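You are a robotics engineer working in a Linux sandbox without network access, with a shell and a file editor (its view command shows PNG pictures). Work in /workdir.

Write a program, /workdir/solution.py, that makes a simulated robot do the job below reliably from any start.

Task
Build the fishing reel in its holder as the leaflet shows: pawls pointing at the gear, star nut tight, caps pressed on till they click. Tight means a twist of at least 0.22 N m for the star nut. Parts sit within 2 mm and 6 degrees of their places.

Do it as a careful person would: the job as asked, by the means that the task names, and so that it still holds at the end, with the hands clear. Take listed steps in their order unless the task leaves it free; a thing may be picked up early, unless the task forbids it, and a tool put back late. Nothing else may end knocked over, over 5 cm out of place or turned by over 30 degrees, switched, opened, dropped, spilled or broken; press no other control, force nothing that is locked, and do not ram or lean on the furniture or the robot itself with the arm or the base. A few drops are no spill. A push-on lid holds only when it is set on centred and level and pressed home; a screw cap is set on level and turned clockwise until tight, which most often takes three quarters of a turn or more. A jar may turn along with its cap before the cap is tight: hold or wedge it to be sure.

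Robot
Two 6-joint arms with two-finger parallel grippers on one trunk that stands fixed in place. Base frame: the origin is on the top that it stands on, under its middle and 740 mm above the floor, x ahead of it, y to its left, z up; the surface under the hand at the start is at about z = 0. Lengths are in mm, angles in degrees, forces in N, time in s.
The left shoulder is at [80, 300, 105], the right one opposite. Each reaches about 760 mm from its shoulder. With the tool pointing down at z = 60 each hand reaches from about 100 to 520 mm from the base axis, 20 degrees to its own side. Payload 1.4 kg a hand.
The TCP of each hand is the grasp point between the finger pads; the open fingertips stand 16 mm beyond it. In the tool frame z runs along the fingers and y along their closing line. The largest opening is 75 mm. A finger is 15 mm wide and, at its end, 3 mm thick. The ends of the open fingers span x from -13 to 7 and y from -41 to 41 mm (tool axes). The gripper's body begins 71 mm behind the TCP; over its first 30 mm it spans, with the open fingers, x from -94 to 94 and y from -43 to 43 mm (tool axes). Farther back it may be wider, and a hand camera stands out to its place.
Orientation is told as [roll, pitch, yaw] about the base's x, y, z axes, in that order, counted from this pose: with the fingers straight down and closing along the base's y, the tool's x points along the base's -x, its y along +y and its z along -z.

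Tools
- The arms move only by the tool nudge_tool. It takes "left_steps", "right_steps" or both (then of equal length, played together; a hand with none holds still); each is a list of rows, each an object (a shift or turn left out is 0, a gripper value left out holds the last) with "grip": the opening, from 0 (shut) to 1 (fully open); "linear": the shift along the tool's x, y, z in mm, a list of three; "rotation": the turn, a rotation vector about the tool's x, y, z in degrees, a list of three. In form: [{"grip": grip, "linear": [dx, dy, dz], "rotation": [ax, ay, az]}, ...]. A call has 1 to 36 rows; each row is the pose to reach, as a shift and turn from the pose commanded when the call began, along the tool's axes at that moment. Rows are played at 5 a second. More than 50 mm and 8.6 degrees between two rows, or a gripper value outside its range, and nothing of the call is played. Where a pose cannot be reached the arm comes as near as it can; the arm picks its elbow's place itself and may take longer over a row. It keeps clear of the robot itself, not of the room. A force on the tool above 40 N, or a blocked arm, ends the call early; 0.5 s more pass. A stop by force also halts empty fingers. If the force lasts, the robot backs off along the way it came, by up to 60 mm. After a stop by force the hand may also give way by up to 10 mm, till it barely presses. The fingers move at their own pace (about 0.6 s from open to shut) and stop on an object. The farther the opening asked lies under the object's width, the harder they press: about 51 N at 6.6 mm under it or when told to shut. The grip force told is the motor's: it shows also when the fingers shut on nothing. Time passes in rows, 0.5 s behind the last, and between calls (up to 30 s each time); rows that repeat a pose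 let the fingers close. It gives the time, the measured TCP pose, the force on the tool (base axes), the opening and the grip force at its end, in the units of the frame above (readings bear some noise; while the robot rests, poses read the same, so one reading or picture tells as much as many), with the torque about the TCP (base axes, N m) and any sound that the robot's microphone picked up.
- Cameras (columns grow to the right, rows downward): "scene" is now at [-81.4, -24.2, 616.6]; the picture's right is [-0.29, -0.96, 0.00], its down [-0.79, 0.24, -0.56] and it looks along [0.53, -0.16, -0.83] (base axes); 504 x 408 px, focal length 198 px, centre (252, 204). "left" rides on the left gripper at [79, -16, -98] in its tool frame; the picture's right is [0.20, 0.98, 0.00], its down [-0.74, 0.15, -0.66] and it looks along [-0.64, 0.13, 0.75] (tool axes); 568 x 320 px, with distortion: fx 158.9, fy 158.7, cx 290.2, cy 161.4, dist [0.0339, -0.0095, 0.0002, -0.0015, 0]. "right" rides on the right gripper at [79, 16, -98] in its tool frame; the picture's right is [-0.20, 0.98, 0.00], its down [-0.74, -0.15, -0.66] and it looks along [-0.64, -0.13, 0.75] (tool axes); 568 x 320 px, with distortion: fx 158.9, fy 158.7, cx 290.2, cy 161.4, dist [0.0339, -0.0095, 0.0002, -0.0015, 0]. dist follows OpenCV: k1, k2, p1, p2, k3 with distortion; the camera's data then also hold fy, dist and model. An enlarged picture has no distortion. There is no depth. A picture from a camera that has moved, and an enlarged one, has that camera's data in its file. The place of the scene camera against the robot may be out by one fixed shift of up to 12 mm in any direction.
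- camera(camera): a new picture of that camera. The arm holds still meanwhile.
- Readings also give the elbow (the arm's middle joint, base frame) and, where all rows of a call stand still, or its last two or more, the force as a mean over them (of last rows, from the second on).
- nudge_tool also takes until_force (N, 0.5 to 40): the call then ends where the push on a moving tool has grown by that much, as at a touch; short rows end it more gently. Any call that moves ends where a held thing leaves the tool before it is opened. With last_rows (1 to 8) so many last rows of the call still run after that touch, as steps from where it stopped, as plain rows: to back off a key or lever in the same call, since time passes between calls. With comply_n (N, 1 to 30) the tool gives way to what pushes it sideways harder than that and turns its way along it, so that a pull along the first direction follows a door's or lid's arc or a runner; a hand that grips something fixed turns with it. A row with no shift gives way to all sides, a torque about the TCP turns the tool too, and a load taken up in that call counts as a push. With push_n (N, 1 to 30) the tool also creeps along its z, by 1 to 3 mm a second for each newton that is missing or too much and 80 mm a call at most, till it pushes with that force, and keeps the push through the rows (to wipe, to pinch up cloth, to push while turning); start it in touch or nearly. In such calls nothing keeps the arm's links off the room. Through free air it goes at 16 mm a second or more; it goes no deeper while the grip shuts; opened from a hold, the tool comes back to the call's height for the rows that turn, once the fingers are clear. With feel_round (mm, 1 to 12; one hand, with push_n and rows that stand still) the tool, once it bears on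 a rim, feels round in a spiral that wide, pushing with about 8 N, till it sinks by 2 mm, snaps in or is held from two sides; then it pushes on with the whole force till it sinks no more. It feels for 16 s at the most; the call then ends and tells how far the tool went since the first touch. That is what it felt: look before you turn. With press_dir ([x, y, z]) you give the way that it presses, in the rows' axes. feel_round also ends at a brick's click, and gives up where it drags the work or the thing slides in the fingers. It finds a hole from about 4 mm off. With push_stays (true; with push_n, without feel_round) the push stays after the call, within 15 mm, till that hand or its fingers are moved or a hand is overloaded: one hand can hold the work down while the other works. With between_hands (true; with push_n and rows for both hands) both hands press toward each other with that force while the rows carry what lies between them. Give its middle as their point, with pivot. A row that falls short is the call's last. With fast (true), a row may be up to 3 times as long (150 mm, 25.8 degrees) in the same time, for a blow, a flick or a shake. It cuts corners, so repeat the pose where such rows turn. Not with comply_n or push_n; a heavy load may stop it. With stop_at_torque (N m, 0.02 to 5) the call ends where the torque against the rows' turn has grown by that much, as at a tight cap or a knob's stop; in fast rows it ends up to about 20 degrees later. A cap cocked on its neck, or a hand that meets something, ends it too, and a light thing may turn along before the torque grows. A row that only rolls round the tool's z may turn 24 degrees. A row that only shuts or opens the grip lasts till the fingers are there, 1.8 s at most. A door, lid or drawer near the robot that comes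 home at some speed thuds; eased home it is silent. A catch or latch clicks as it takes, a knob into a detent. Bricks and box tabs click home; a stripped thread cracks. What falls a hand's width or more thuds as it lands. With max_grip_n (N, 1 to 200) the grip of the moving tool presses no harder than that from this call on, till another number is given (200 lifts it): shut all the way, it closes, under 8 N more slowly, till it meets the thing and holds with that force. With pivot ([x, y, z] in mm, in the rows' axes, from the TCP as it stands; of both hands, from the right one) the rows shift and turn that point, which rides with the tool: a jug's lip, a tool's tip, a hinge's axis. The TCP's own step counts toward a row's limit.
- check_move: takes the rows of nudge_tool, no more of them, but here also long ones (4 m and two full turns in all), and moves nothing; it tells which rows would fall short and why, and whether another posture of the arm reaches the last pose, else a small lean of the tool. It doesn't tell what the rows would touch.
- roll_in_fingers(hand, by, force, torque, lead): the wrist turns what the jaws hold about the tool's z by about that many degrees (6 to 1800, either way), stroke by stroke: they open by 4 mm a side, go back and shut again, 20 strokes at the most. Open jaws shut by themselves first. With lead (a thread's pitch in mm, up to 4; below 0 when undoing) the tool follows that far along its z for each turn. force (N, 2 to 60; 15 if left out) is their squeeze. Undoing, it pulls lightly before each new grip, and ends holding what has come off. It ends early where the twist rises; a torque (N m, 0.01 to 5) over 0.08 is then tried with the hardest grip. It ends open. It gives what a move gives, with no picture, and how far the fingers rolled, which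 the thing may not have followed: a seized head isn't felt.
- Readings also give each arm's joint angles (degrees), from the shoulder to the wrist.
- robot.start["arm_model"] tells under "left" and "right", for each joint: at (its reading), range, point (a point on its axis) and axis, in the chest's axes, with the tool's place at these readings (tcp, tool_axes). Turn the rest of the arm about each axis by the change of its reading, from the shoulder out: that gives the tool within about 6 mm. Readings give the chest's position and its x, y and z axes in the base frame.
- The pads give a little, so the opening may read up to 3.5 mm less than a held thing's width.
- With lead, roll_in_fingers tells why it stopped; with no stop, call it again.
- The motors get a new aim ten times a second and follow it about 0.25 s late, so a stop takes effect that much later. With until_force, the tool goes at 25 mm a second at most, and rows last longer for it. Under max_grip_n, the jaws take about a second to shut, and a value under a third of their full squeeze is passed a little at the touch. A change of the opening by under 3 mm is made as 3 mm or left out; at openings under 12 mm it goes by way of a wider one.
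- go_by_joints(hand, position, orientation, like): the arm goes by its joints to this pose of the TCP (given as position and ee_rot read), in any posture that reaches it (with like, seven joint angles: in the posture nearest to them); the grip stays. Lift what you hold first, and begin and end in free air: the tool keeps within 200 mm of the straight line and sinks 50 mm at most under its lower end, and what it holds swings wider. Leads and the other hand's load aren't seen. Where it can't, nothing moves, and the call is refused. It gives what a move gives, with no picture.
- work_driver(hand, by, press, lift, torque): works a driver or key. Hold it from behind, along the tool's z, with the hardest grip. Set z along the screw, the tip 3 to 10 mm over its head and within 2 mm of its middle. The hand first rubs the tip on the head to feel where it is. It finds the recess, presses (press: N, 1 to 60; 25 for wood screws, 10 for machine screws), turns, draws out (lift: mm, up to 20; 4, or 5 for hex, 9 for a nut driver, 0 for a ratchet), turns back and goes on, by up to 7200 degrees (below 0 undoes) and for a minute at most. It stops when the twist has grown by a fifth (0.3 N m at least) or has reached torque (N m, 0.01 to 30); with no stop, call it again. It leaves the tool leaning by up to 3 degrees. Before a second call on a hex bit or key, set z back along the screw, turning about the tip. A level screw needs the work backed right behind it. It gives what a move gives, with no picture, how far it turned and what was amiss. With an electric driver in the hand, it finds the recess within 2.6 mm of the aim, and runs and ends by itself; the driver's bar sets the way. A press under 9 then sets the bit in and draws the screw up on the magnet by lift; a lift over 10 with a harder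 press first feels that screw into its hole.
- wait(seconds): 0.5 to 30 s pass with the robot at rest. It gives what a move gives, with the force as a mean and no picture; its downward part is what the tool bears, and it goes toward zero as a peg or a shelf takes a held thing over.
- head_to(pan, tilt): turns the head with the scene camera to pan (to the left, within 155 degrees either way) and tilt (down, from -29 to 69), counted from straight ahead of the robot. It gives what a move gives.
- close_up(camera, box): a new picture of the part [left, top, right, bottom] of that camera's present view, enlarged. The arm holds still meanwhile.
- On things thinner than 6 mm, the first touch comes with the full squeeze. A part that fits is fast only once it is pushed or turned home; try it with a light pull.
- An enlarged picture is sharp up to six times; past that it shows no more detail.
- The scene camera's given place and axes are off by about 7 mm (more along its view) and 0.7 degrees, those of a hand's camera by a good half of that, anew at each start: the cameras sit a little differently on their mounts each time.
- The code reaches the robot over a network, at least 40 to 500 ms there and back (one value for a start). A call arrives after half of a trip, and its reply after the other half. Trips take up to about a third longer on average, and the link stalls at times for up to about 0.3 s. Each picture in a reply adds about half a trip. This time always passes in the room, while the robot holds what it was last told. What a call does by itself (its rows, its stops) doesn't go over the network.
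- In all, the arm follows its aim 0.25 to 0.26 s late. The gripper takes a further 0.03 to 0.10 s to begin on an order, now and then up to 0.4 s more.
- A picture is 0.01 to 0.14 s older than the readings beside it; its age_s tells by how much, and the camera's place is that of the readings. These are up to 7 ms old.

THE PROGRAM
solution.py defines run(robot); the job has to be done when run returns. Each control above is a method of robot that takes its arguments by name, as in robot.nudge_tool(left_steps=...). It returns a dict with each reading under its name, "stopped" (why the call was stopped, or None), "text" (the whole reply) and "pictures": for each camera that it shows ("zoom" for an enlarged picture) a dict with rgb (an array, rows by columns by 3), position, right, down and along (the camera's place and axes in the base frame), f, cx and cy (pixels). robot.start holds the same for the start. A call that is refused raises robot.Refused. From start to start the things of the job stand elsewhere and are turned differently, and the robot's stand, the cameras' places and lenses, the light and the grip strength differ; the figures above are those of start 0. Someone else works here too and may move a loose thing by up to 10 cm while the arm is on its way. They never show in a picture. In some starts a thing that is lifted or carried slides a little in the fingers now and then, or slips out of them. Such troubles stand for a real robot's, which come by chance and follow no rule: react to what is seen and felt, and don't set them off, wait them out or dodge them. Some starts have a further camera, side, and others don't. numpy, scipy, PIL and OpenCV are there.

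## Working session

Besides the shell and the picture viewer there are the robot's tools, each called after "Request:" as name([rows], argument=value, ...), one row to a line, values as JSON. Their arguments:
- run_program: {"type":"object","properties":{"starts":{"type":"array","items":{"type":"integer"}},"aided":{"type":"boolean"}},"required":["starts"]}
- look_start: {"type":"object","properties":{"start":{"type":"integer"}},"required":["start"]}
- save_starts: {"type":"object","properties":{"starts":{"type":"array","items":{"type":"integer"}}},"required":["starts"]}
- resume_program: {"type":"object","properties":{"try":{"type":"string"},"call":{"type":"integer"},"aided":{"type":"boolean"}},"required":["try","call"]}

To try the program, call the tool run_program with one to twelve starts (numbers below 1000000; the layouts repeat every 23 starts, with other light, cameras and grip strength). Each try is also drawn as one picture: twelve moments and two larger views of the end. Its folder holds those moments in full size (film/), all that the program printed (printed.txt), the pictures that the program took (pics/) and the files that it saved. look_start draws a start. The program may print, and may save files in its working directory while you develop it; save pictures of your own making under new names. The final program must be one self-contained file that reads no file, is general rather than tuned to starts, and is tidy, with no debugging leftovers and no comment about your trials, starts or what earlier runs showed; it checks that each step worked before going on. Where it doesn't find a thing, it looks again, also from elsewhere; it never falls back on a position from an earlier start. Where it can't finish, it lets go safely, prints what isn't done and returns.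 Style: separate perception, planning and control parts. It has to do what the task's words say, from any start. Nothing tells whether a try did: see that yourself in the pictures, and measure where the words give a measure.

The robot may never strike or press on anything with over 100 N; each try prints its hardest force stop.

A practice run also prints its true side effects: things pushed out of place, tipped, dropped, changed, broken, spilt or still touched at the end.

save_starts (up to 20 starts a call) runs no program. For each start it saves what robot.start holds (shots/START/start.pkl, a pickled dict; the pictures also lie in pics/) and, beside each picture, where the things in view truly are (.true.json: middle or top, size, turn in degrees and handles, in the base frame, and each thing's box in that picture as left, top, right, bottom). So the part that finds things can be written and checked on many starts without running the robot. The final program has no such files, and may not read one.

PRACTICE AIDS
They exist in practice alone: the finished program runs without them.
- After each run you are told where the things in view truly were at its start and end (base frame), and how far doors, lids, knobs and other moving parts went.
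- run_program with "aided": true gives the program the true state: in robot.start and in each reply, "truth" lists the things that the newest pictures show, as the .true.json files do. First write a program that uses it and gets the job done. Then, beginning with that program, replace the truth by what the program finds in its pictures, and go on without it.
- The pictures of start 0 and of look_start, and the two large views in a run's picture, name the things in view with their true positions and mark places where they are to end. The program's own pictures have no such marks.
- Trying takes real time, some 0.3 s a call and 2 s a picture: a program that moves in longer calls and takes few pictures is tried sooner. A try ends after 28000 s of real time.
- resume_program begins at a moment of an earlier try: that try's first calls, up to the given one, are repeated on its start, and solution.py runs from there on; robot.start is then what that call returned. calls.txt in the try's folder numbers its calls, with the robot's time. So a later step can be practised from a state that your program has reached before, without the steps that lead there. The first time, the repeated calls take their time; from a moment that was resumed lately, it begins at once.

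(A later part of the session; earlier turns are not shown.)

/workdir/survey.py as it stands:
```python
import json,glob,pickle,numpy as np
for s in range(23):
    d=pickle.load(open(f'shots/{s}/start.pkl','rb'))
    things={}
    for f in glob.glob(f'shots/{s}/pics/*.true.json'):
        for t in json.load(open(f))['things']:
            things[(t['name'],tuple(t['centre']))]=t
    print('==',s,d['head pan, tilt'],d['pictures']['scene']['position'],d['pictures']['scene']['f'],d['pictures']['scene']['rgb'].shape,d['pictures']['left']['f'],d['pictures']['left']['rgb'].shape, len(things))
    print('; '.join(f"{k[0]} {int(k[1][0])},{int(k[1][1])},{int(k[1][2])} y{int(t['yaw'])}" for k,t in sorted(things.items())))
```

```bash
cd /workdir; ls -la runs/004_start0 runs/004_start0/*; cat runs/004_start0/printed.txt | cut -c1-900; cat runs/004_start0/calls.txt; sed -i "s/d\['head pan, tilt'\]/d.get('head pan, tilt')/" survey.py; python3 survey.py
```

```text
-rw-r--r-- 1 agent agent     136 Jan  1  1970 runs/004_start0/calls.txt
-rw-r--r-- 1 agent agent 1016804 Jan  1  1970 runs/004_start0/film.png
-rw-r--r-- 1 agent agent    5116 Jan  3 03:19 runs/004_start0/printed.txt
-rw-r--r-- 1 agent agent     747 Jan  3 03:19 runs/004_start0/solution.py

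runs/004_start0:
total 1028
drwxr-xr-x 4 agent agent    4096 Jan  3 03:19 .
drwxr-xr-x 4 agent agent    4096 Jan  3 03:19 ..
-rw-r--r-- 1 agent agent     136 Jan  1  1970 calls.txt
drwxr-xr-x 2 agent agent    4096 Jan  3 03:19 film
-rw-r--r-- 1 agent agent 1016804 Jan  1  1970 film.png
drwxr-xr-x 2 agent agent    4096 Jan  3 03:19 pics
-rw-r--r-- 1 agent agent    5116 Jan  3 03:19 printed.txt
-rw-r--r-- 1 agent agent     747 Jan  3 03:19 solution.py

runs/004_start0/film:
total 4136
drwxr-xr-x 2 agent agent   4096 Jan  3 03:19 .
drwxr-xr-x 4 agent agent   4096 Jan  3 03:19 ..
-rw-r--r-- 1 agent agent 350816 Jan  1  1970 00_0s.png
-rw-r--r-- 1 agent agent 350816 Jan  1  1970 01_0s.png
-rw-r--r-- 1 agent agent 350816 Jan  1  1970 02_0s.png
-rw-r--r-- 1 agent agent 350816 Jan  1  1970 03_0s.png
-rw-r--r-- 1 agent agent 350816 Jan  1  1970 04_0s.png
-rw-r--r-- 1 agent agent 350816 Jan  1  1970 05_0s.png
-rw-r--r-- 1 agent agent 350652 Jan  1  1970 06_1s.png
-rw-r--r-- 1 agent agent 350652 Jan  1  1970 07_1s.png
-rw-r--r-- 1 agent agent 350652 Jan  1  1970 08_1s.png
-rw-r--r-- 1 agent agent 350652 Jan  1  1970 09_1s.png
-rw-r--r-- 1 agent agent 350652 Jan  1  1970 10_1s.png
-rw-r--r-- 1 agent agent 350652 Jan  1  1970 11_1s.png

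runs/004_start0/pics:
total 3292
drwxr-xr-x 2 agent agent   4096 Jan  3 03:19 .
drwxr-xr-x 4 agent agent   4096 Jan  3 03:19 ..
-rw-r--r-- 1 agent agent    274 Jan  1  1970 000_left.json
-rw-r--r-- 1 agent agent 287876 Jan  1  1970 000_left.png
-rw-r--r-- 1 agent agent    276 Jan  1  1970 000_right.json
-rw-r--r-- 1 agent agent 305227 Jan  1  1970 000_right.png
-rw-r--r-- 1 agent agent    194 Jan  1  1970 000_scene.json
-rw-r--r-- 1 agent agent 371579 Jan  1  1970 000_scene.png
-rw-r--r-- 1 agent agent    194 Jan  1  1970 001_zoom.json
-rw-r--r-- 1 agent agent 318454 Jan  1  1970 001_zoom.png
-rw-r--r-- 1 agent agent    195 Jan  1  1970 002_zoom.json
-rw-r--r-- 1 agent agent 298457 Jan  1  1970 002_zoom.png
-rw-r--r-- 1 agent agent    195 Jan  1  1970 003_zoom.json
-rw-r--r-- 1 agent agent 304447 Jan  1  1970 003_zoom.png
-rw-r--r-- 1 agent agent    195 Jan  1  1970 004_zoom.json
-rw-r--r-- 1 agent agent 315512 Jan  1  1970 004_zoom.png
-rw-r--r-- 1 agent agent    195 Jan  1  1970 005_zoom.json
-rw-r--r-- 1 agent agent 352429 Jan  1  1970 005_zoom.png
-rw-r--r-- 1 agent agent    195 Jan  1  1970 006_zoom.json
-rw-r--r-- 1 agent agent 241086 Jan  1  1970 006_zoom.png
-rw-r--r-- 1 agent agent    194 Jan  1  1970 007_zoom.json
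-rw-r--r-- 1 agent agent 219199 Jan  1  1970 007_zoom.png
-rw-r--r-- 1 agent agent    197 Jan  1  1970 008_zoom.json
-rw-r--r-- 1 agent agent 280877 Jan  1  1970 008_zoom.png
dict_keys(['stopped', 'text', 't', 'left_position', 'left_ee_rot', 'left_force', 'left_ft_torque', 'left_finger_gap', 'left_finger_force', 'left_joint angles', 'left_elbow', 'right_position', 'right_ee_rot', 'right_force', 'right_ft_torque', 'right_finger_gap', 'right_finger_force', 'right_joint angles', 'right_elbow', 'chest position', 'chest axes', 'head pan, tilt', 'truth', 'pictures', 'arm_model'])
['Refused', 'start']
2.91 times; it has an f, cx and cy of its own {'position': array([-81.4, -24.2, 616.6]), 'right': array([-0.2935, -0.956 ,  0.    ]), 'down': array([-0.7929,  0.2435, -0.5586]), 'along': array([ 0.534 , -0.1639, -0.8295]), 'f': 576.1, 'cx': 491.0, 'cy': 419.7, 'age_s': 0.034, 'rgb': (408, 504, 3)}
5.83 times; it has an f, cx and cy of its own {'position': array([-81.4, -24.2, 616.6]), 'right': array([-0.2935, -0.956 ,  0.    ]), 'down': array([-0.7929,  0.2435, -0.5586]), 'along': array([ 0.534 , -0.1639, -0.8295]), 'f': 1152.2, 'cx': 904.8, 'cy': 635.3, 'age_s': 0.028, 'rgb': (408, 504, 3)}
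5.83 times; it has an f, cx and cy of its own {'position': array([-81.4, -24.2, 616.6]), 'right': array([-0.2935, -0.956 ,  0.    ]), 'down': array([-0.7929,  0.2435, -0.5586]), 'along': array([ 0.534 , -0.1639, -0.8295]), 'f': 1152.2, 'cx': 642.5, 'cy': 810.2, 'age_s': 0.031, 'rgb': (408, 504, 3)}
5.83 times; it has an f, cx and cy of its own {'position': array([-81.4, -24.2, 616.6]), 'right': array([-0.2935, -0.956 ,  0.    ]), 'down': array([-0.7929,  0.2435, -0.5586]), 'along': array([ 0.534 , -0.1639, -0.8295]), 'f': 1152.2, 'cx': 729.9, 'cy': 402.2, 'age_s': 0.025, 'rgb': (408, 504, 3)}
5.83 times; it has an f, cx and cy of its own {'position': array([-81.4, -24.2, 616.6]), 'right': array([-0.2935, -0.956 ,  0.    ]), 'down': array([-0.7929,  0.2435, -0.5586]), 'along': array([ 0.534 , -0.1639, -0.8295]), 'f': 1152.2, 'cx': 496.8, 'cy': 606.2, 'age_s': 0.029, 'rgb': (408, 504, 3)}
6.28 times; it has an f, cx and cy of its own {'position': array([-81.4, -24.2, 616.6]), 'right': array([-0.2935, -0.956 ,  0.    ]), 'down': array([-0.7929,  0.2435, -0.5586]), 'along': array([ 0.534 , -0.1639, -0.8295]), 'f': 1240.8, 'cx': 233.2, 'cy': 339.0, 'age_s': 0.032, 'rgb': (408, 504, 3)}
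6.28 times; it has an f, cx and cy of its own {'position': array([-81.4, -24.2, 616.6]), 'right': array([-0.2935, -0.956 ,  0.    ]), 'down': array([-0.7929,  0.2435, -0.5586]), 'along': array([ 0.534 , -0.1639, -0.8295]), 'f': 1240.8, 'cx': 295.9, 'cy': -6.3, 'age_s': 0.046, 'rgb': (408, 504, 3)}
1.92 times; it has an f, cx and cy of its own {'position': array([ 318.5, -279.6,  223.3]), 'right': array([0.2041, 0.9789, 0.0017]), 'down': array([ 0.7524, -0.1581,  0.6395]), 'along': array([ 0.6263, -0.1293, -0.7688]), 'f': 305.0, 'cx': 153.2, 'cy': 302.6, 'age_s': 0.014, 'rgb': (319, 568, 3)}
dict_keys(['stopped', 'text', '1.92 times; it has an f, cx and cy of its own', 'truth', 'pictures'])
[{'name': 'reel back plate', 'centre': [184.0, -76.0, 49.0], 'size': [120.0, 162.0, 98.0], 'yaw': 140.0, 'tilt': 0, 'foot_top_z': [0.0, 98.0]}, {'name': 'check pawl', 'centre': [107.0, 82.0, 5.0], 'size': [22.0, 15.0, 9.0], 'yaw': -32.0, 'tilt': 0, 'foot_top_z': [0.0, 9.0]}, {'name': 'ratchet gear', 'centre': [70.0, 152.0, 5.0], 'size': [37.0, 37.0, 9.0], 'yaw': 41.0, 'tilt': 0, 'foot_top_z': [0.0, 9.0]}, {'name': 'ball bearing', 'centre': [520.0, -95.0, 4.0], 'size': [24.0, 24.0, 8.0], 'yaw': 180.0, 'tilt': 0, 'foot_top_z': [0.0, 8.0]}, {'name': 'line spool', 'centre': [628.0, -484.0, 29.0], 'size': [108.0, 108.0, 57.0], 'yaw': 125.0, 'tilt': 0, 'foot_top_z': [0.0, 57.0]}, {'name': 'ball bearing', 'centre': [349.0, -14.0, 4.0], 'size': [24.0, 24.0, 8.0], 'yaw': -120.0, 'tilt': 0, 'foot_top_z': [0.0, 8.0]}, {'name': 'cork washer', 'centre': [633.0, -281.0, 17.0], 'size': [34.0, 34.0, 3.0
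1 0.1 s close_up
2 0.2 s close_up
3 0.4 s close_up
4 0.6 s close_up
5 0.7 s close_up
6 0.9 s close_up
7 1.1 s close_up
8 1.3 s close_up
== 0 [-17.1, 56.0] [-81.4 -24.2 616.6] 197.7 (408, 504, 3) 158.9 (320, 568, 3) 16
ball bearing 349,-14,4 y-120; ball bearing 520,-95,4 y180; check pawl 107,82,5 y-32; cork washer 633,-281,17 y-59; handle cap 493,-63,7 y124; line guard 391,-70,21 y149; line spool 628,-484,29 y125; pressure plate 353,-442,4 y97; ratchet gear 70,152,5 y41; reel back plate 184,-76,49 y140; reel handle 571,-165,13 y-42; reel handle 764,-285,13 y85; sea line box 354,354,55 y-37; spacer sleeve 815,-326,6 y-22; spindle cap 687,-345,7 y49; star nut 455,-388,6 y153
== 1 [-28.2, 60.2] [-92.7 -36.2 610.8] 248.2 (408, 504, 3) 158.9 (320, 568, 3) 16
ball bearing 359,70,4 y59; ball bearing 393,-137,4 y-74; check pawl 152,119,5 y76; check pawl 417,-47,5 y173; cork washer 449,-244,17 y-52; handle cap 308,52,7 y-42; handle cap 348,0,7 y-53; line guard 432,88,21 y-158; line spool 160,-623,29 y-78; pressure plate 453,-369,4 y41; ratchet gear 297,140,5 y104; reel back plate 142,-58,49 y-1; reel handle 354,-446,13 y14; reel handle 422,-609,13 y94; spacer sleeve 366,-270,6 y124; spindle cap 373,-528,7 y153
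== 2 [10.3, 66.5] [-94.2  11.9 602.9] 190.3 (408, 504, 3) 158.9 (320, 568, 3) 16
ball bearing 533,398,4 y-103; ball bearing 695,330,4 y150; check pawl 275,447,5 y-113; cork washer 304,-34,17 y-142; handle cap 549,143,7 y128; handle cap 581,244,7 y-55; line guard 198,462,21 y73; line spool -79,-99,29 y-126; pressure plate 381,80,4 y-33; ratchet gear 582,357,5 y-23; reel back plate 381,310,49 y-69; reel handle 146,5,13 y-44; reel handle 167,204,13 y74; spacer sleeve 399,2,6 y-176; spindle cap 164,-157,7 y95; star nut 143,127,6 y-119
== 3 None [-172.8  609.7 1357.5] 213.2 (408, 504, 3) 158.9 (320, 568, 3) 16
ball bearing 356,169,4 y-161; ball bearing 374,302,4 y-15; cork washer 382,-405,17 y-121; handle cap 416,67,7 y-66; handle cap 490,25,7 y-158; leaflet 621,-146,133 y-89; line guard 467,76,21 y85; line spool 439,-222,29 y-80; pressure plate 478,-509,4 y-122; ratchet gear 328,98,5 y-95; reel back plate 176,53,49 y-92; reel handle 454,-384,13 y-107; sea line box 650,250,55 y-82; spacer sleeve 275,-358,6 y-170; spindle cap 288,-510,7 y-159; washer rest 382,-405,8 y-121
== 4 None [ 523.3 1070.9 1501. ] 238.0 (408, 504, 3) 158.9 (320, 568, 3) 16
ball bearing 494,33,4 y-143; check pawl 471,322,5 y72; check pawl 480,479,5 y35; cork washer 380,-3,17 y-151; handle cap 478,188,7 y-121; handle cap 662,248,7 y-76; leaflet 581,-71,133 y-133; line guard 264,463,21 y-77; line spool 134,76,29 y108; ratchet gear 610,314,5 y-20; reel back plate 785,308,49 y-43; reel grease box 325,-396,30 y-137; reel handle 443,54,13 y82; spacer sleeve 314,-176,6 y-171; spindle cap 218,-295,7 y-25; washer rest 380,-3,8 y-151
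== 5 [-28.8, 64.4] [-98.5 -33.8 605.5] 228.9 (408, 504, 3) 158.9 (320, 568, 3) 16
ball bearing 296,107,4 y98; ball bearing 393,-77,4 y85; check pawl 102,-35,5 y116; check pawl 149,18,5 y-58; cork washer 593,-258,17 y-43; handle cap 357,-43,7 y5; handle cap 448,-46,7 y-42; line guard 50,52,21 y-46; line spool 509,-408,29 y-160; pressure plate 647,-598,4 y75; ratchet gear 225,61,5 y73; reel back plate 184,-128,49 y112; reel handle 363,-469,13 y-25; reel handle 506,-570,13 y-18; spacer sleeve 624,-210,6 y-47; star nut 636,-343,6 y-173
== 6 [12.1, 59.7] [-84.6  16.1 611.4] 212.6 (408, 504, 3) 158.9 (320, 568, 3) 16
ball bearing 439,335,4 y38; ball bearing 534,518,4 y91; cork washer 386,-11,17 y-112; handle cap 455,193,7 y-1; handle cap 539,382,7 y172; line guard 248,430,21 y164; line spool 295,-263,29 y-128; pressure plate 103,37,4 y-31; ratchet gear 333,555,5 y114; reel back plate 273,293,49 y145; reel grease box 660,-300,30 y-92; reel handle 142,-102,13 y-113; reel handle 439,-90,13 y-94; spacer sleeve 482,-244,6 y-19; spindle cap 439,-238,7 y-60; star nut 257,-116,6 y-140
== 7 [0.6, 53.7] [-74.6   0.9 620. ] 224.2 (408, 504, 3) 158.9 (320, 568, 3) 16
ball bearing 469,189,4 y110; ball bearing 534,221,4 y-72; check pawl 598,294,5 y11; cork washer 193,-16,17 y-148; handle cap 514,144,7 y-72; handle cap 613,227,7 y-149; line guard 420,260,21 y2; line spool 172,192,29 y-115; pressure plate 165,-93,4 y-107; ratchet gear 711,413,5 y-67; reel back plate 789,315,49 y-47; reel handle 316,-10,13 y24; reel handle 325,298,13 y5; spacer sleeve 88,-29,6 y-91; spindle cap 89,-180,7 y-81; star nut 220,-220,6 y-32
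== 8 [-21.5, 60.3] [-89.  -27.9 610.7] 228.2 (408, 504, 3) 158.9 (320, 568, 3) 16
ball bearing 149,-47,4 y-86; ball bearing 485,77,4 y136; check pawl 116,60,5 y99; check pawl 185,201,5 y166; cork washer 404,-372,17 y-118; handle cap 368,-66,7 y7; handle cap 446,-217,7 y-17; line guard 311,232,21 y122; line spool 106,-468,29 y114; pressure plate 339,-528,4 y166; ratchet gear 306,154,5 y-98; reel back plate 257,28,49 y178; reel handle 226,-292,13 y165; reel handle 333,-659,13 y142; spacer sleeve 395,-202,6 y173; spindle cap 288,-477,7 y113
== 9 [20.4, 54.3] [-80.8  29.5 619.2] 196.0 (408, 504, 3) 158.9 (320, 568, 3) 16
ball bearing 431,330,4 y83; ball bearing 665,303,4 y121; check pawl 543,375,5 y-83; cork washer 434,21,17 y-165; handle cap 503,121,7 y160; handle cap 529,172,7 y109; line guard 500,332,21 y142; line spool 165,75,29 y-117; pressure plate 106,-55,4 y-143; ratchet gear 800,451,5 y116; reel back plate 292,389,49 y36; reel handle 76,-20,13 y-64; reel handle 291,-211,13 y-99; spacer sleeve 335,-89,6 y-141; spindle cap 33,-104,7 y-124; star nut 201,-129,6 y-76
== 10 [29.3, 58.1] [-90.8  38.8 613.7] 231.5 (408, 504, 3) 158.9 (320, 568, 3) 16
ball bearing 524,406,4 y43; check pawl 403,592,5 y-135; cork washer 383,91,17 y-147; handle cap 526,165,7 y5; handle cap 629,379,7 y-168; line guard 742,413,21 y-97; line spool 197,113,29 y45; pressure plate 251,-5,4 y45; ratchet gear 668,274,5 y112; reel back plate 289,393,49 y110; reel grease box 325,-325,30 y-137; reel handle 329,-28,13 y-150; reel handle 341,30,13 y-22; spacer sleeve 158,-69,6 y-12; spindle cap 110,-54,7 y-76; star nut 140,15,6 y-105
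== 11 [9.1, 63.0] [-88.6  11.5 607.2] 196.1 (408, 504, 3) 158.9 (320, 568, 3) 16
ball bearing 656,252,4 y144; ball bearing 781,350,4 y-79; check pawl 581,389,5 y-118; cork washer 404,-52,17 y-133; handle cap 478,132,7 y-141; handle cap 620,186,7 y-23; line guard 459,333,21 y78; line spool 123,106,29 y-12; pressure plate 228,-249,4 y138; ratchet gear 576,323,5 y32; reel back plate 274,338,49 y-87; reel grease box 325,-396,30 y-137; reel handle 250,139,13 y158; reel handle 265,56,13 y50; spindle cap 163,-205,7 y-167; star nut 123,-56,6 y-25
== 12 [3.1, 57.3] [-79.5   4.4 614.8] 212.1 (408, 504, 3) 158.9 (320, 568, 3) 16
ball bearing 692,260,4 y-128; check pawl 549,505,5 y43; cork washer 399,53,17 y-134; handle cap 479,293,7 y-23; handle cap 521,210,7 y-164; line guard 506,448,21 y0; line spool 150,110,29 y67; pressure plate 314,-162,4 y52; ratchet gear 785,312,5 y-136; reel back plate 644,414,49 y135; reel grease box 325,-325,30 y-137; reel handle 163,285,13 y151; reel handle 335,-45,13 y-75; spacer sleeve 229,200,6 y-172; spindle cap 211,-211,7 y-180; star nut 279,-78,6 y3
== 13 [9.4, 58.6] [-82.4  12.9 613. ] 241.5 (408, 504, 3) 158.9 (320, 568, 3) 16
ball bearing 291,416,4 y134; ball bearing 414,491,4 y-98; check pawl 375,457,5 y-159; check pawl 559,425,5 y122; cork washer 308,-49,17 y-155; handle cap 602,114,7 y-92; line guard 355,524,21 y110; line spool 234,265,29 y137; pressure plate 295,49,4 y-174; ratchet gear 562,525,5 y127; reel back plate 480,312,49 y85; reel handle 82,111,13 y58; reel handle 365,-83,13 y-167; spacer sleeve 7,-219,6 y41; spindle cap 144,-197,7 y-91; star nut 137,143,6 y-131
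== 14 [-25.9, 62.8] [-94.6 -31.7 607.5] 210.6 (408, 504, 3) 158.9 (320, 568, 3) 16
ball bearing 376,87,4 y37; ball bearing 518,-33,4 y-66; cork washer 654,-231,17 y-65; handle cap 490,-74,7 y-85; handle cap 502,-265,7 y-47; line guard 168,-3,21 y-137; line spool 245,-412,29 y-128; pressure plate 803,-274,4 y171; ratchet gear 230,55,5 y12; reel back plate 283,-56,49 y144; reel handle 311,-286,13 y-98; reel handle 551,-538,13 y-55; sea line box 354,354,55 y-37; spacer sleeve 476,-356,6 y-77; star nut 431,-445,6 y-55; washer rest 654,-231,8 y-65
== 15 None [-545.5 -130.4 1425. ] 223.9 (408, 504, 3) 158.9 (320, 568, 3) 14
cork washer 597,-292,17 y-63; handle cap 338,88,7 y-114; handle cap 420,-1,7 y-26; leaflet 647,-29,133 y-44; line guard 264,-317,21 y-64; line spool 345,-383,29 y36; pressure plate 540,-113,4 y-140; reel back plate 258,-54,49 y128; reel handle 807,-388,13 y93; sea line box 354,354,55 y-37; spacer sleeve 518,-477,6 y75; spindle cap 740,-485,7 y51; star nut 545,-349,6 y-165; washer rest 597,-292,8 y-63
== 16 [10.9, 53.9] [-76.5  16.  619.7] 214.0 (408, 504, 3) 158.9 (320, 568, 3) 16
ball bearing 706,514,4 y160; check pawl 385,499,5 y14; check pawl 408,448,5 y-116; cork washer 343,35,17 y-152; handle cap 428,358,7 y-142; handle cap 608,294,7 y70; line guard 647,319,21 y119; line spool 240,133,29 y130; pressure plate 218,-174,4 y113; ratchet gear 607,600,5 y-6; reel back plate 515,390,49 y-135; reel handle 64,67,13 y129; reel handle 433,75,13 y141; spacer sleeve 175,-35,6 y66; spindle cap 103,-151,7 y-24; star nut 29,161,6 y158
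== 17 [-22.6, 58.0] [-86.5 -30.6 613.8] 194.2 (408, 504, 3) 158.9 (320, 568, 3) 15
ball bearing 152,31,4 y111; ball bearing 276,85,4 y60; cork washer 625,-220,17 y-44; handle cap 414,150,7 y140; handle cap 444,24,7 y166; leaflet 628,30,133 y-45; line guard 145,-199,21 y165; line spool 341,-381,29 y-139; pressure plate 468,-107,4 y-153; ratchet gear 168,108,5 y164; reel back plate 267,-90,49 y-20; reel handle 714,-305,13 y-157; sea line box 354,354,55 y-37; spacer sleeve 634,-322,6 y24; washer rest 625,-220,8 y-44
== 18 [-13.7, 50.0] [-72.6 -21.3 625.6] 195.3 (408, 504, 3) 158.9 (320, 568, 3) 16
ball bearing 284,-193,4 y125; ball bearing 364,-76,4 y-73; cork washer 553,-268,17 y-22; handle cap 430,51,7 y-30; handle cap 515,-113,7 y-88; line guard 364,116,21 y108; line spool 304,-324,29 y-6; pressure plate 559,-575,4 y113; ratchet gear 311,157,5 y108; reel back plate 247,-50,49 y-45; reel handle 626,-418,13 y170; reel handle 663,-247,13 y66; sea line box 354,353,55 y-37; spacer sleeve 435,-362,6 y-123; spindle cap 823,-376,7 y-57; star nut 645,-343,6 y-41
== 19 [25.0, 59.5] [-89.9  32.8 611.7] 216.3 (408, 504, 3) 158.9 (320, 568, 3) 16
ball bearing 521,330,4 y11; check pawl 428,377,5 y57; cork washer 264,74,17 y-147; handle cap 485,237,7 y173; handle cap 553,281,7 y-177; line guard 299,536,21 y147; line spool 178,169,29 y48; pressure plate 253,-156,4 y-92; ratchet gear 528,458,5 y28; reel back plate 211,384,49 y-23; reel grease box 325,-325,30 y-137; reel handle 387,90,13 y-172; reel handle 419,126,13 y-121; spacer sleeve 89,-86,6 y112; spindle cap 297,-88,7 y-30; star nut 165,18,6 y-86
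== 20 [-5.3, 61.3] [-85.4  -6.8 609.4] 205.6 (408, 504, 3) 158.9 (320, 568, 3) 16
ball bearing 111,-182,4 y-167; ball bearing 415,-12,4 y173; check pawl 70,-145,5 y10; cork washer 578,-173,17 y-45; handle cap 373,93,7 y-55; line guard 170,-226,21 y43; line spool 278,-343,29 y136; pressure plate 625,-294,4 y-134; ratchet gear 321,212,5 y134; reel back plate 228,-49,49 y-40; reel handle 525,-335,13 y-172; reel handle 546,-286,13 y42; sea line box 354,354,55 y-37; spacer sleeve 344,-451,6 y-116; spindle cap 790,-351,7 y123; washer rest 578,-173,8 y-45
== 21 [-18.4, 62.6] [-90.8 -22.9 607.7] 244.9 (408, 504, 3) 158.9 (320, 568, 3) 16
ball bearing 366,3,4 y59; ball bearing 428,-100,4 y149; check pawl 136,157,5 y-41; check pawl 352,199,5 y34; cork washer 369,-374,17 y-84; handle cap 329,136,7 y-18; line guard 353,301,21 y119; line spool 241,-692,29 y-100; pressure plate 436,-233,4 y-35; ratchet gear 418,165,5 y37; reel back plate 190,-12,49 y-47; reel handle 86,-588,13 y176; reel handle 483,-543,13 y64; spacer sleeve 332,-278,6 y47; spindle cap 318,-458,7 y-2; star nut 317,-513,6 y-169
== 22 [12.6, 58.5] [-83.   17.3 613.1] 235.1 (408, 504, 3) 158.9 (320, 568, 3) 16
ball bearing 182,559,4 y90; ball bearing 527,392,4 y0; check pawl 330,529,5 y-107; cork washer 444,16,17 y-58; handle cap 483,246,7 y-84; handle cap 484,382,7 y-121; line guard 209,225,21 y-105; line spool 132,89,29 y65; pressure plate 419,138,4 y-128; ratchet gear 363,645,5 y172; reel back plate 302,340,49 y-84; reel handle 186,-313,13 y122; reel handle 551,-235,13 y171; spacer sleeve 219,-131,6 y-144; spindle cap 337,-173,7 y-18; star nut 332,-81,6 y111
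```

View /workdir/runs/004_start0/film.png

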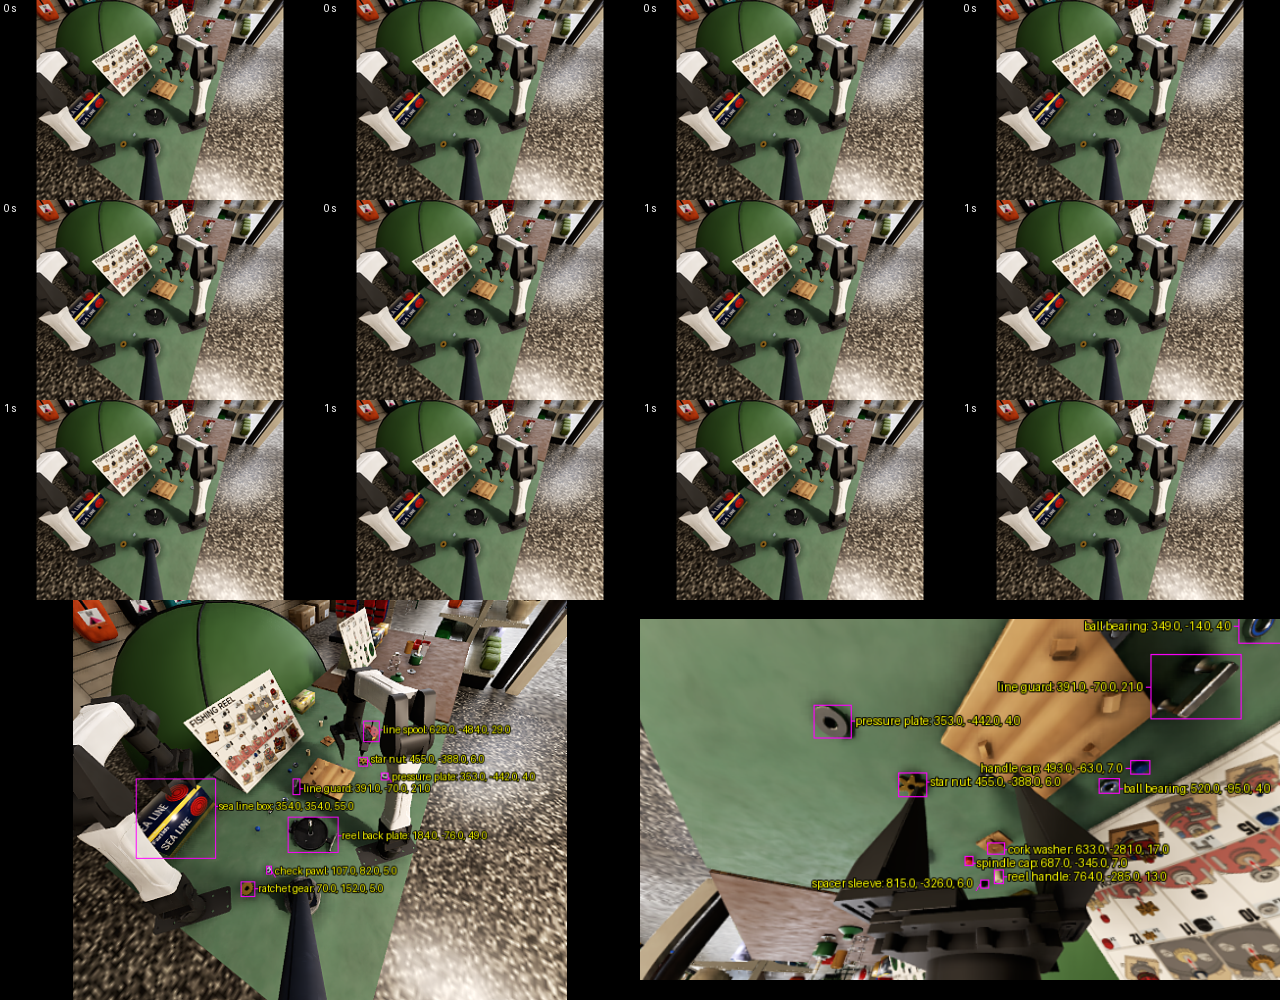

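```bash
cd /workdir; mkdir -p v; cat > mont.py <<'EOF'
import sys,cv2,numpy as np
def mont(files,out,cols=3,scale=1.0,label=True):
    ims=[cv2.imread(f) if isinstance(f,str) else f for f in files]
    h=max(i.shape[0] for i in ims);w=max(i.shape[1] for i in ims)
    rows=(len(ims)+cols-1)//cols
    M=np.zeros((rows*h,cols*w,3),np.uint8)
    for k,i in enumerate(ims):
        i=i.copy()
        if label and isinstance(files[k],str):
            cv2.putText(i,files[k].split('/')[-1][:-4] if label is True else files[k],(3,12),0,0.45,(0,255,255),1)
        M[(k//cols)*h:(k//cols)*h+i.shape[0],(k%cols)*w:(k%cols)*w+i.shape[1]]=i
    if scale!=1: M=cv2.resize(M,None,fx=scale,fy=scale,interpolation=cv2.INTER_AREA if scale<1 else cv2.INTER_CUBIC)
    cv2.imwrite(out,M)
if __name__=='__main__':
    mont(sys.argv[4:],sys.argv[1],int(sys.argv[2]),float(sys.argv[3]))
EOF
python3 mont.py v/a.png 3 1 runs/004_start0/pics/00[2-7]_zoom.png
```

```text
(no output)
```

View /workdir/v/a.png

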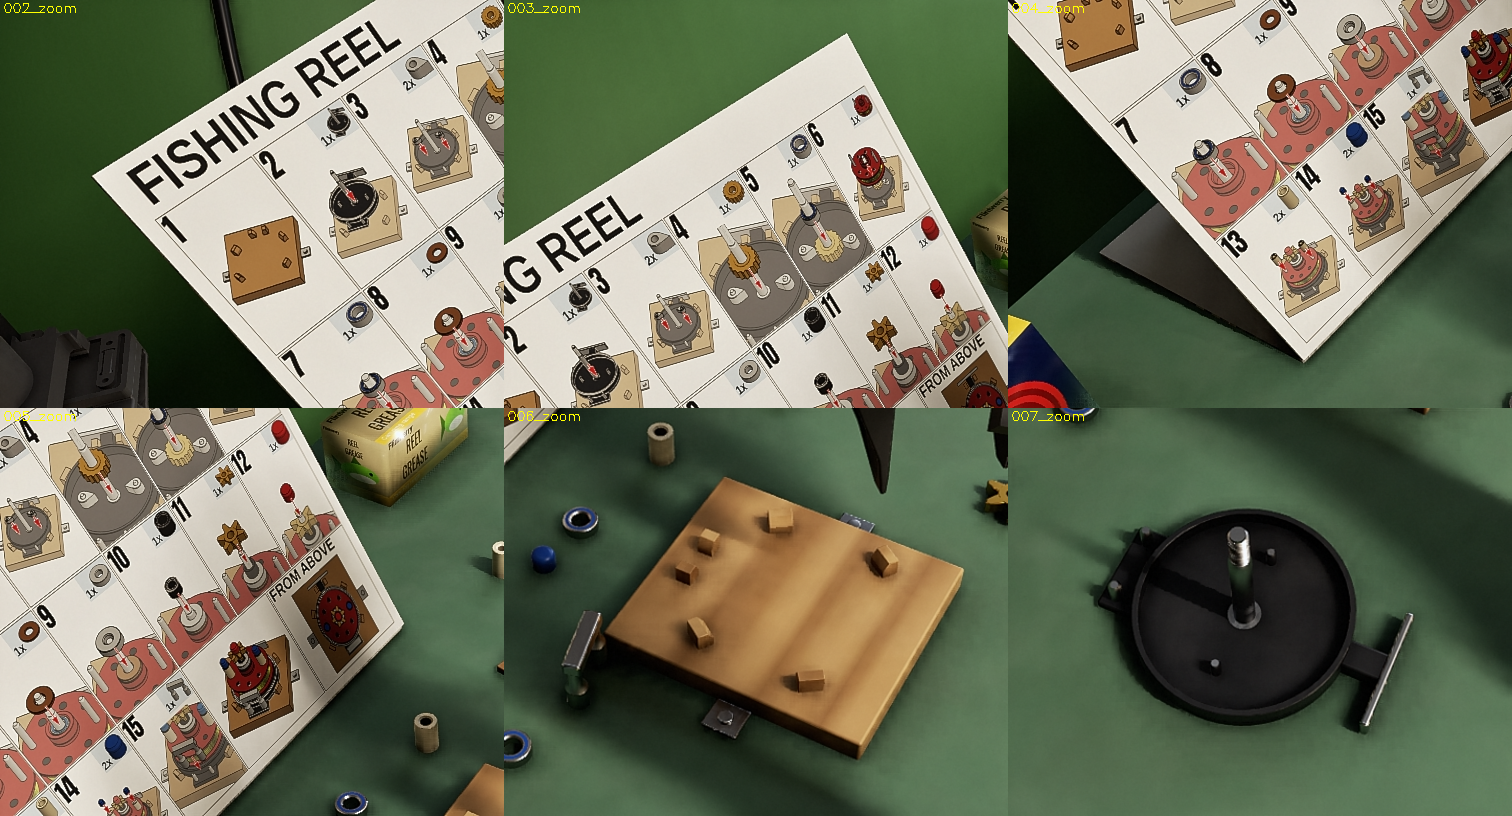

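```bash
cd /workdir; python3 - <<'EOF'
from mont import mont
import cv2,pickle
ims=[]
for s in range(23):
    d=pickle.load(open(f'shots/{s}/start.pkl','rb'))
    im=d['pictures']['scene']['rgb'][:,:,::-1].copy()
    cv2.putText(im,str(s),(3,25),0,0.9,(0,255,255),2)
    ims.append(im)
    am=d['arm_model']
    print(s,am['left']['point'][0],am['right']['point'][0],d['chest position'],d['left_position'],d['right_position'],{k:v['position'].tolist() for k,v in d['pictures'].items() if k=='side'})
mont(ims[:12],'v/a.png',4,1)
mont(ims[12:],'v/b.png',4,1)
EOF
```

```text
0 [60.0, 300.0, -40.9] [60.0, -300.0, -40.9] [-0.1, -0.0, 105.0] [397.4, 295.6, 130.4] [395.6, -295.8, 124.2] {}
1 [60.0, 300.0, -40.9] [60.0, -300.0, -40.9] [0.1, -0.1, 105.0] [395.8, 295.5, 120.1] [396.3, -295.7, 123.6] {}
2 [60.0, 300.0, -40.9] [60.0, -300.0, -40.9] [0.1, -0.0, 105.0] [396.2, 295.8, 131.3] [396.7, -298.4, 131.7] {'side': [1442.4, 61.5, 1456.8]}
3 [60.0, 300.0, -40.9] [60.0, -300.0, -40.9] [0.1, 0.3, 104.9] [393.5, 295.3, 124.5] [397.2, -295.3, 124.6] {'side': [-275.1, 1339.4, 1483.3]}
4 [60.0, 300.0, -40.9] [60.0, -300.0, -40.9] [0.0, 0.1, 105.0] [394.1, 295.3, 123.9] [304.7, -295.9, 126.5] {'side': [2582.4, -749.7, 1568.8]}
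5 [60.0, 300.0, -40.9] [60.0, -300.0, -40.9] [0.1, 0.1, 104.9] [392.7, 295.4, 144.4] [235.3, -501.3, 125.8] {}
6 [60.0, 300.0, -40.9] [60.0, -300.0, -40.9] [0.0, -0.1, 104.8] [392.6, 295.7, 122.2] [396.6, -295.3, 123.8] {}
7 [60.0, 300.0, -40.9] [60.0, -300.0, -40.9] [0.0, 0.1, 105.0] [396.7, 295.6, 121.3] [302.6, -295.8, 127.1] {}
8 [60.0, 300.0, -40.9] [60.0, -300.0, -40.9] [0.1, 0.2, 104.9] [397.1, 295.5, 121.6] [396.6, -295.6, 123.6] {}
9 [60.0, 300.0, -40.9] [60.0, -300.0, -40.9] [0.1, 0.0, 104.9] [397.3, 295.4, 124.8] [293.4, -245.0, 128.4] {}
10 [60.0, 300.0, -40.9] [60.0, -300.0, -40.9] [-0.0, 0.0, 105.1] [189.4, 627.9, 119.5] [396.2, -295.3, 124.4] {}
11 [60.0, 300.0, -40.9] [60.0, -300.0, -40.9] [-0.0, -0.1, 105.2] [396.8, 295.3, 128.6] [397.2, -302.3, 131.5] {}
12 [60.0, 300.0, -40.9] [60.0, -300.0, -40.9] [-0.1, -0.0, 105.1] [160.3, 540.7, 124.8] [396.4, -295.2, 124.2] {}
13 [60.0, 300.0, -40.9] [60.0, -300.0, -40.9] [-0.1, 0.1, 105.2] [160.7, 540.8, 126.8] [304.6, -296.4, 126.7] {}
14 [60.0, 300.0, -40.9] [60.0, -300.0, -40.9] [-0.0, -0.0, 104.8] [396.2, 297.1, 130.0] [396.4, -295.2, 124.0] {'side': [155.0, 498.3, 1561.4]}
15 [60.0, 300.0, -40.9] [60.0, -300.0, -40.9] [0.1, 0.0, 104.9] [385.9, 222.0, 138.6] [396.4, -295.8, 124.0] {'side': [-1672.5, -2545.6, 1430.5]}
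16 [60.0, 300.0, -40.9] [60.0, -300.0, -40.9] [-0.1, -0.1, 105.0] [396.8, 295.2, 121.1] [396.9, -295.1, 124.3] {'side': [1755.5, 527.2, 1246.2]}
17 [60.0, 300.0, -40.9] [60.0, -300.0, -40.9] [0.1, 0.0, 104.9] [386.7, 221.4, 132.4] [395.8, -295.1, 124.3] {}
18 [60.0, 300.0, -40.9] [60.0, -300.0, -40.9] [-0.0, -0.0, 104.8] [396.8, 295.1, 128.9] [397.3, -295.7, 123.9] {'side': [-154.0, 763.8, 1425.8]}
19 [60.0, 300.0, -40.9] [60.0, -300.0, -40.9] [-0.0, -0.0, 104.8] [396.2, 295.1, 120.9] [396.1, -295.0, 123.7] {}
20 [60.0, 300.0, -40.9] [60.0, -300.0, -40.9] [-0.0, 0.0, 104.7] [395.7, 294.8, 135.4] [395.6, -295.7, 124.2] {}
21 [60.0, 300.0, -40.9] [60.0, -300.0, -40.9] [-0.1, -0.3, 105.1] [396.0, 295.8, 120.2] [396.7, -295.6, 123.8] {}
22 [60.0, 300.0, -40.9] [60.0, -300.0, -40.9] [-0.0, 0.0, 104.8] [395.7, 296.0, 120.8] [396.8, -295.9, 123.8] {}
```

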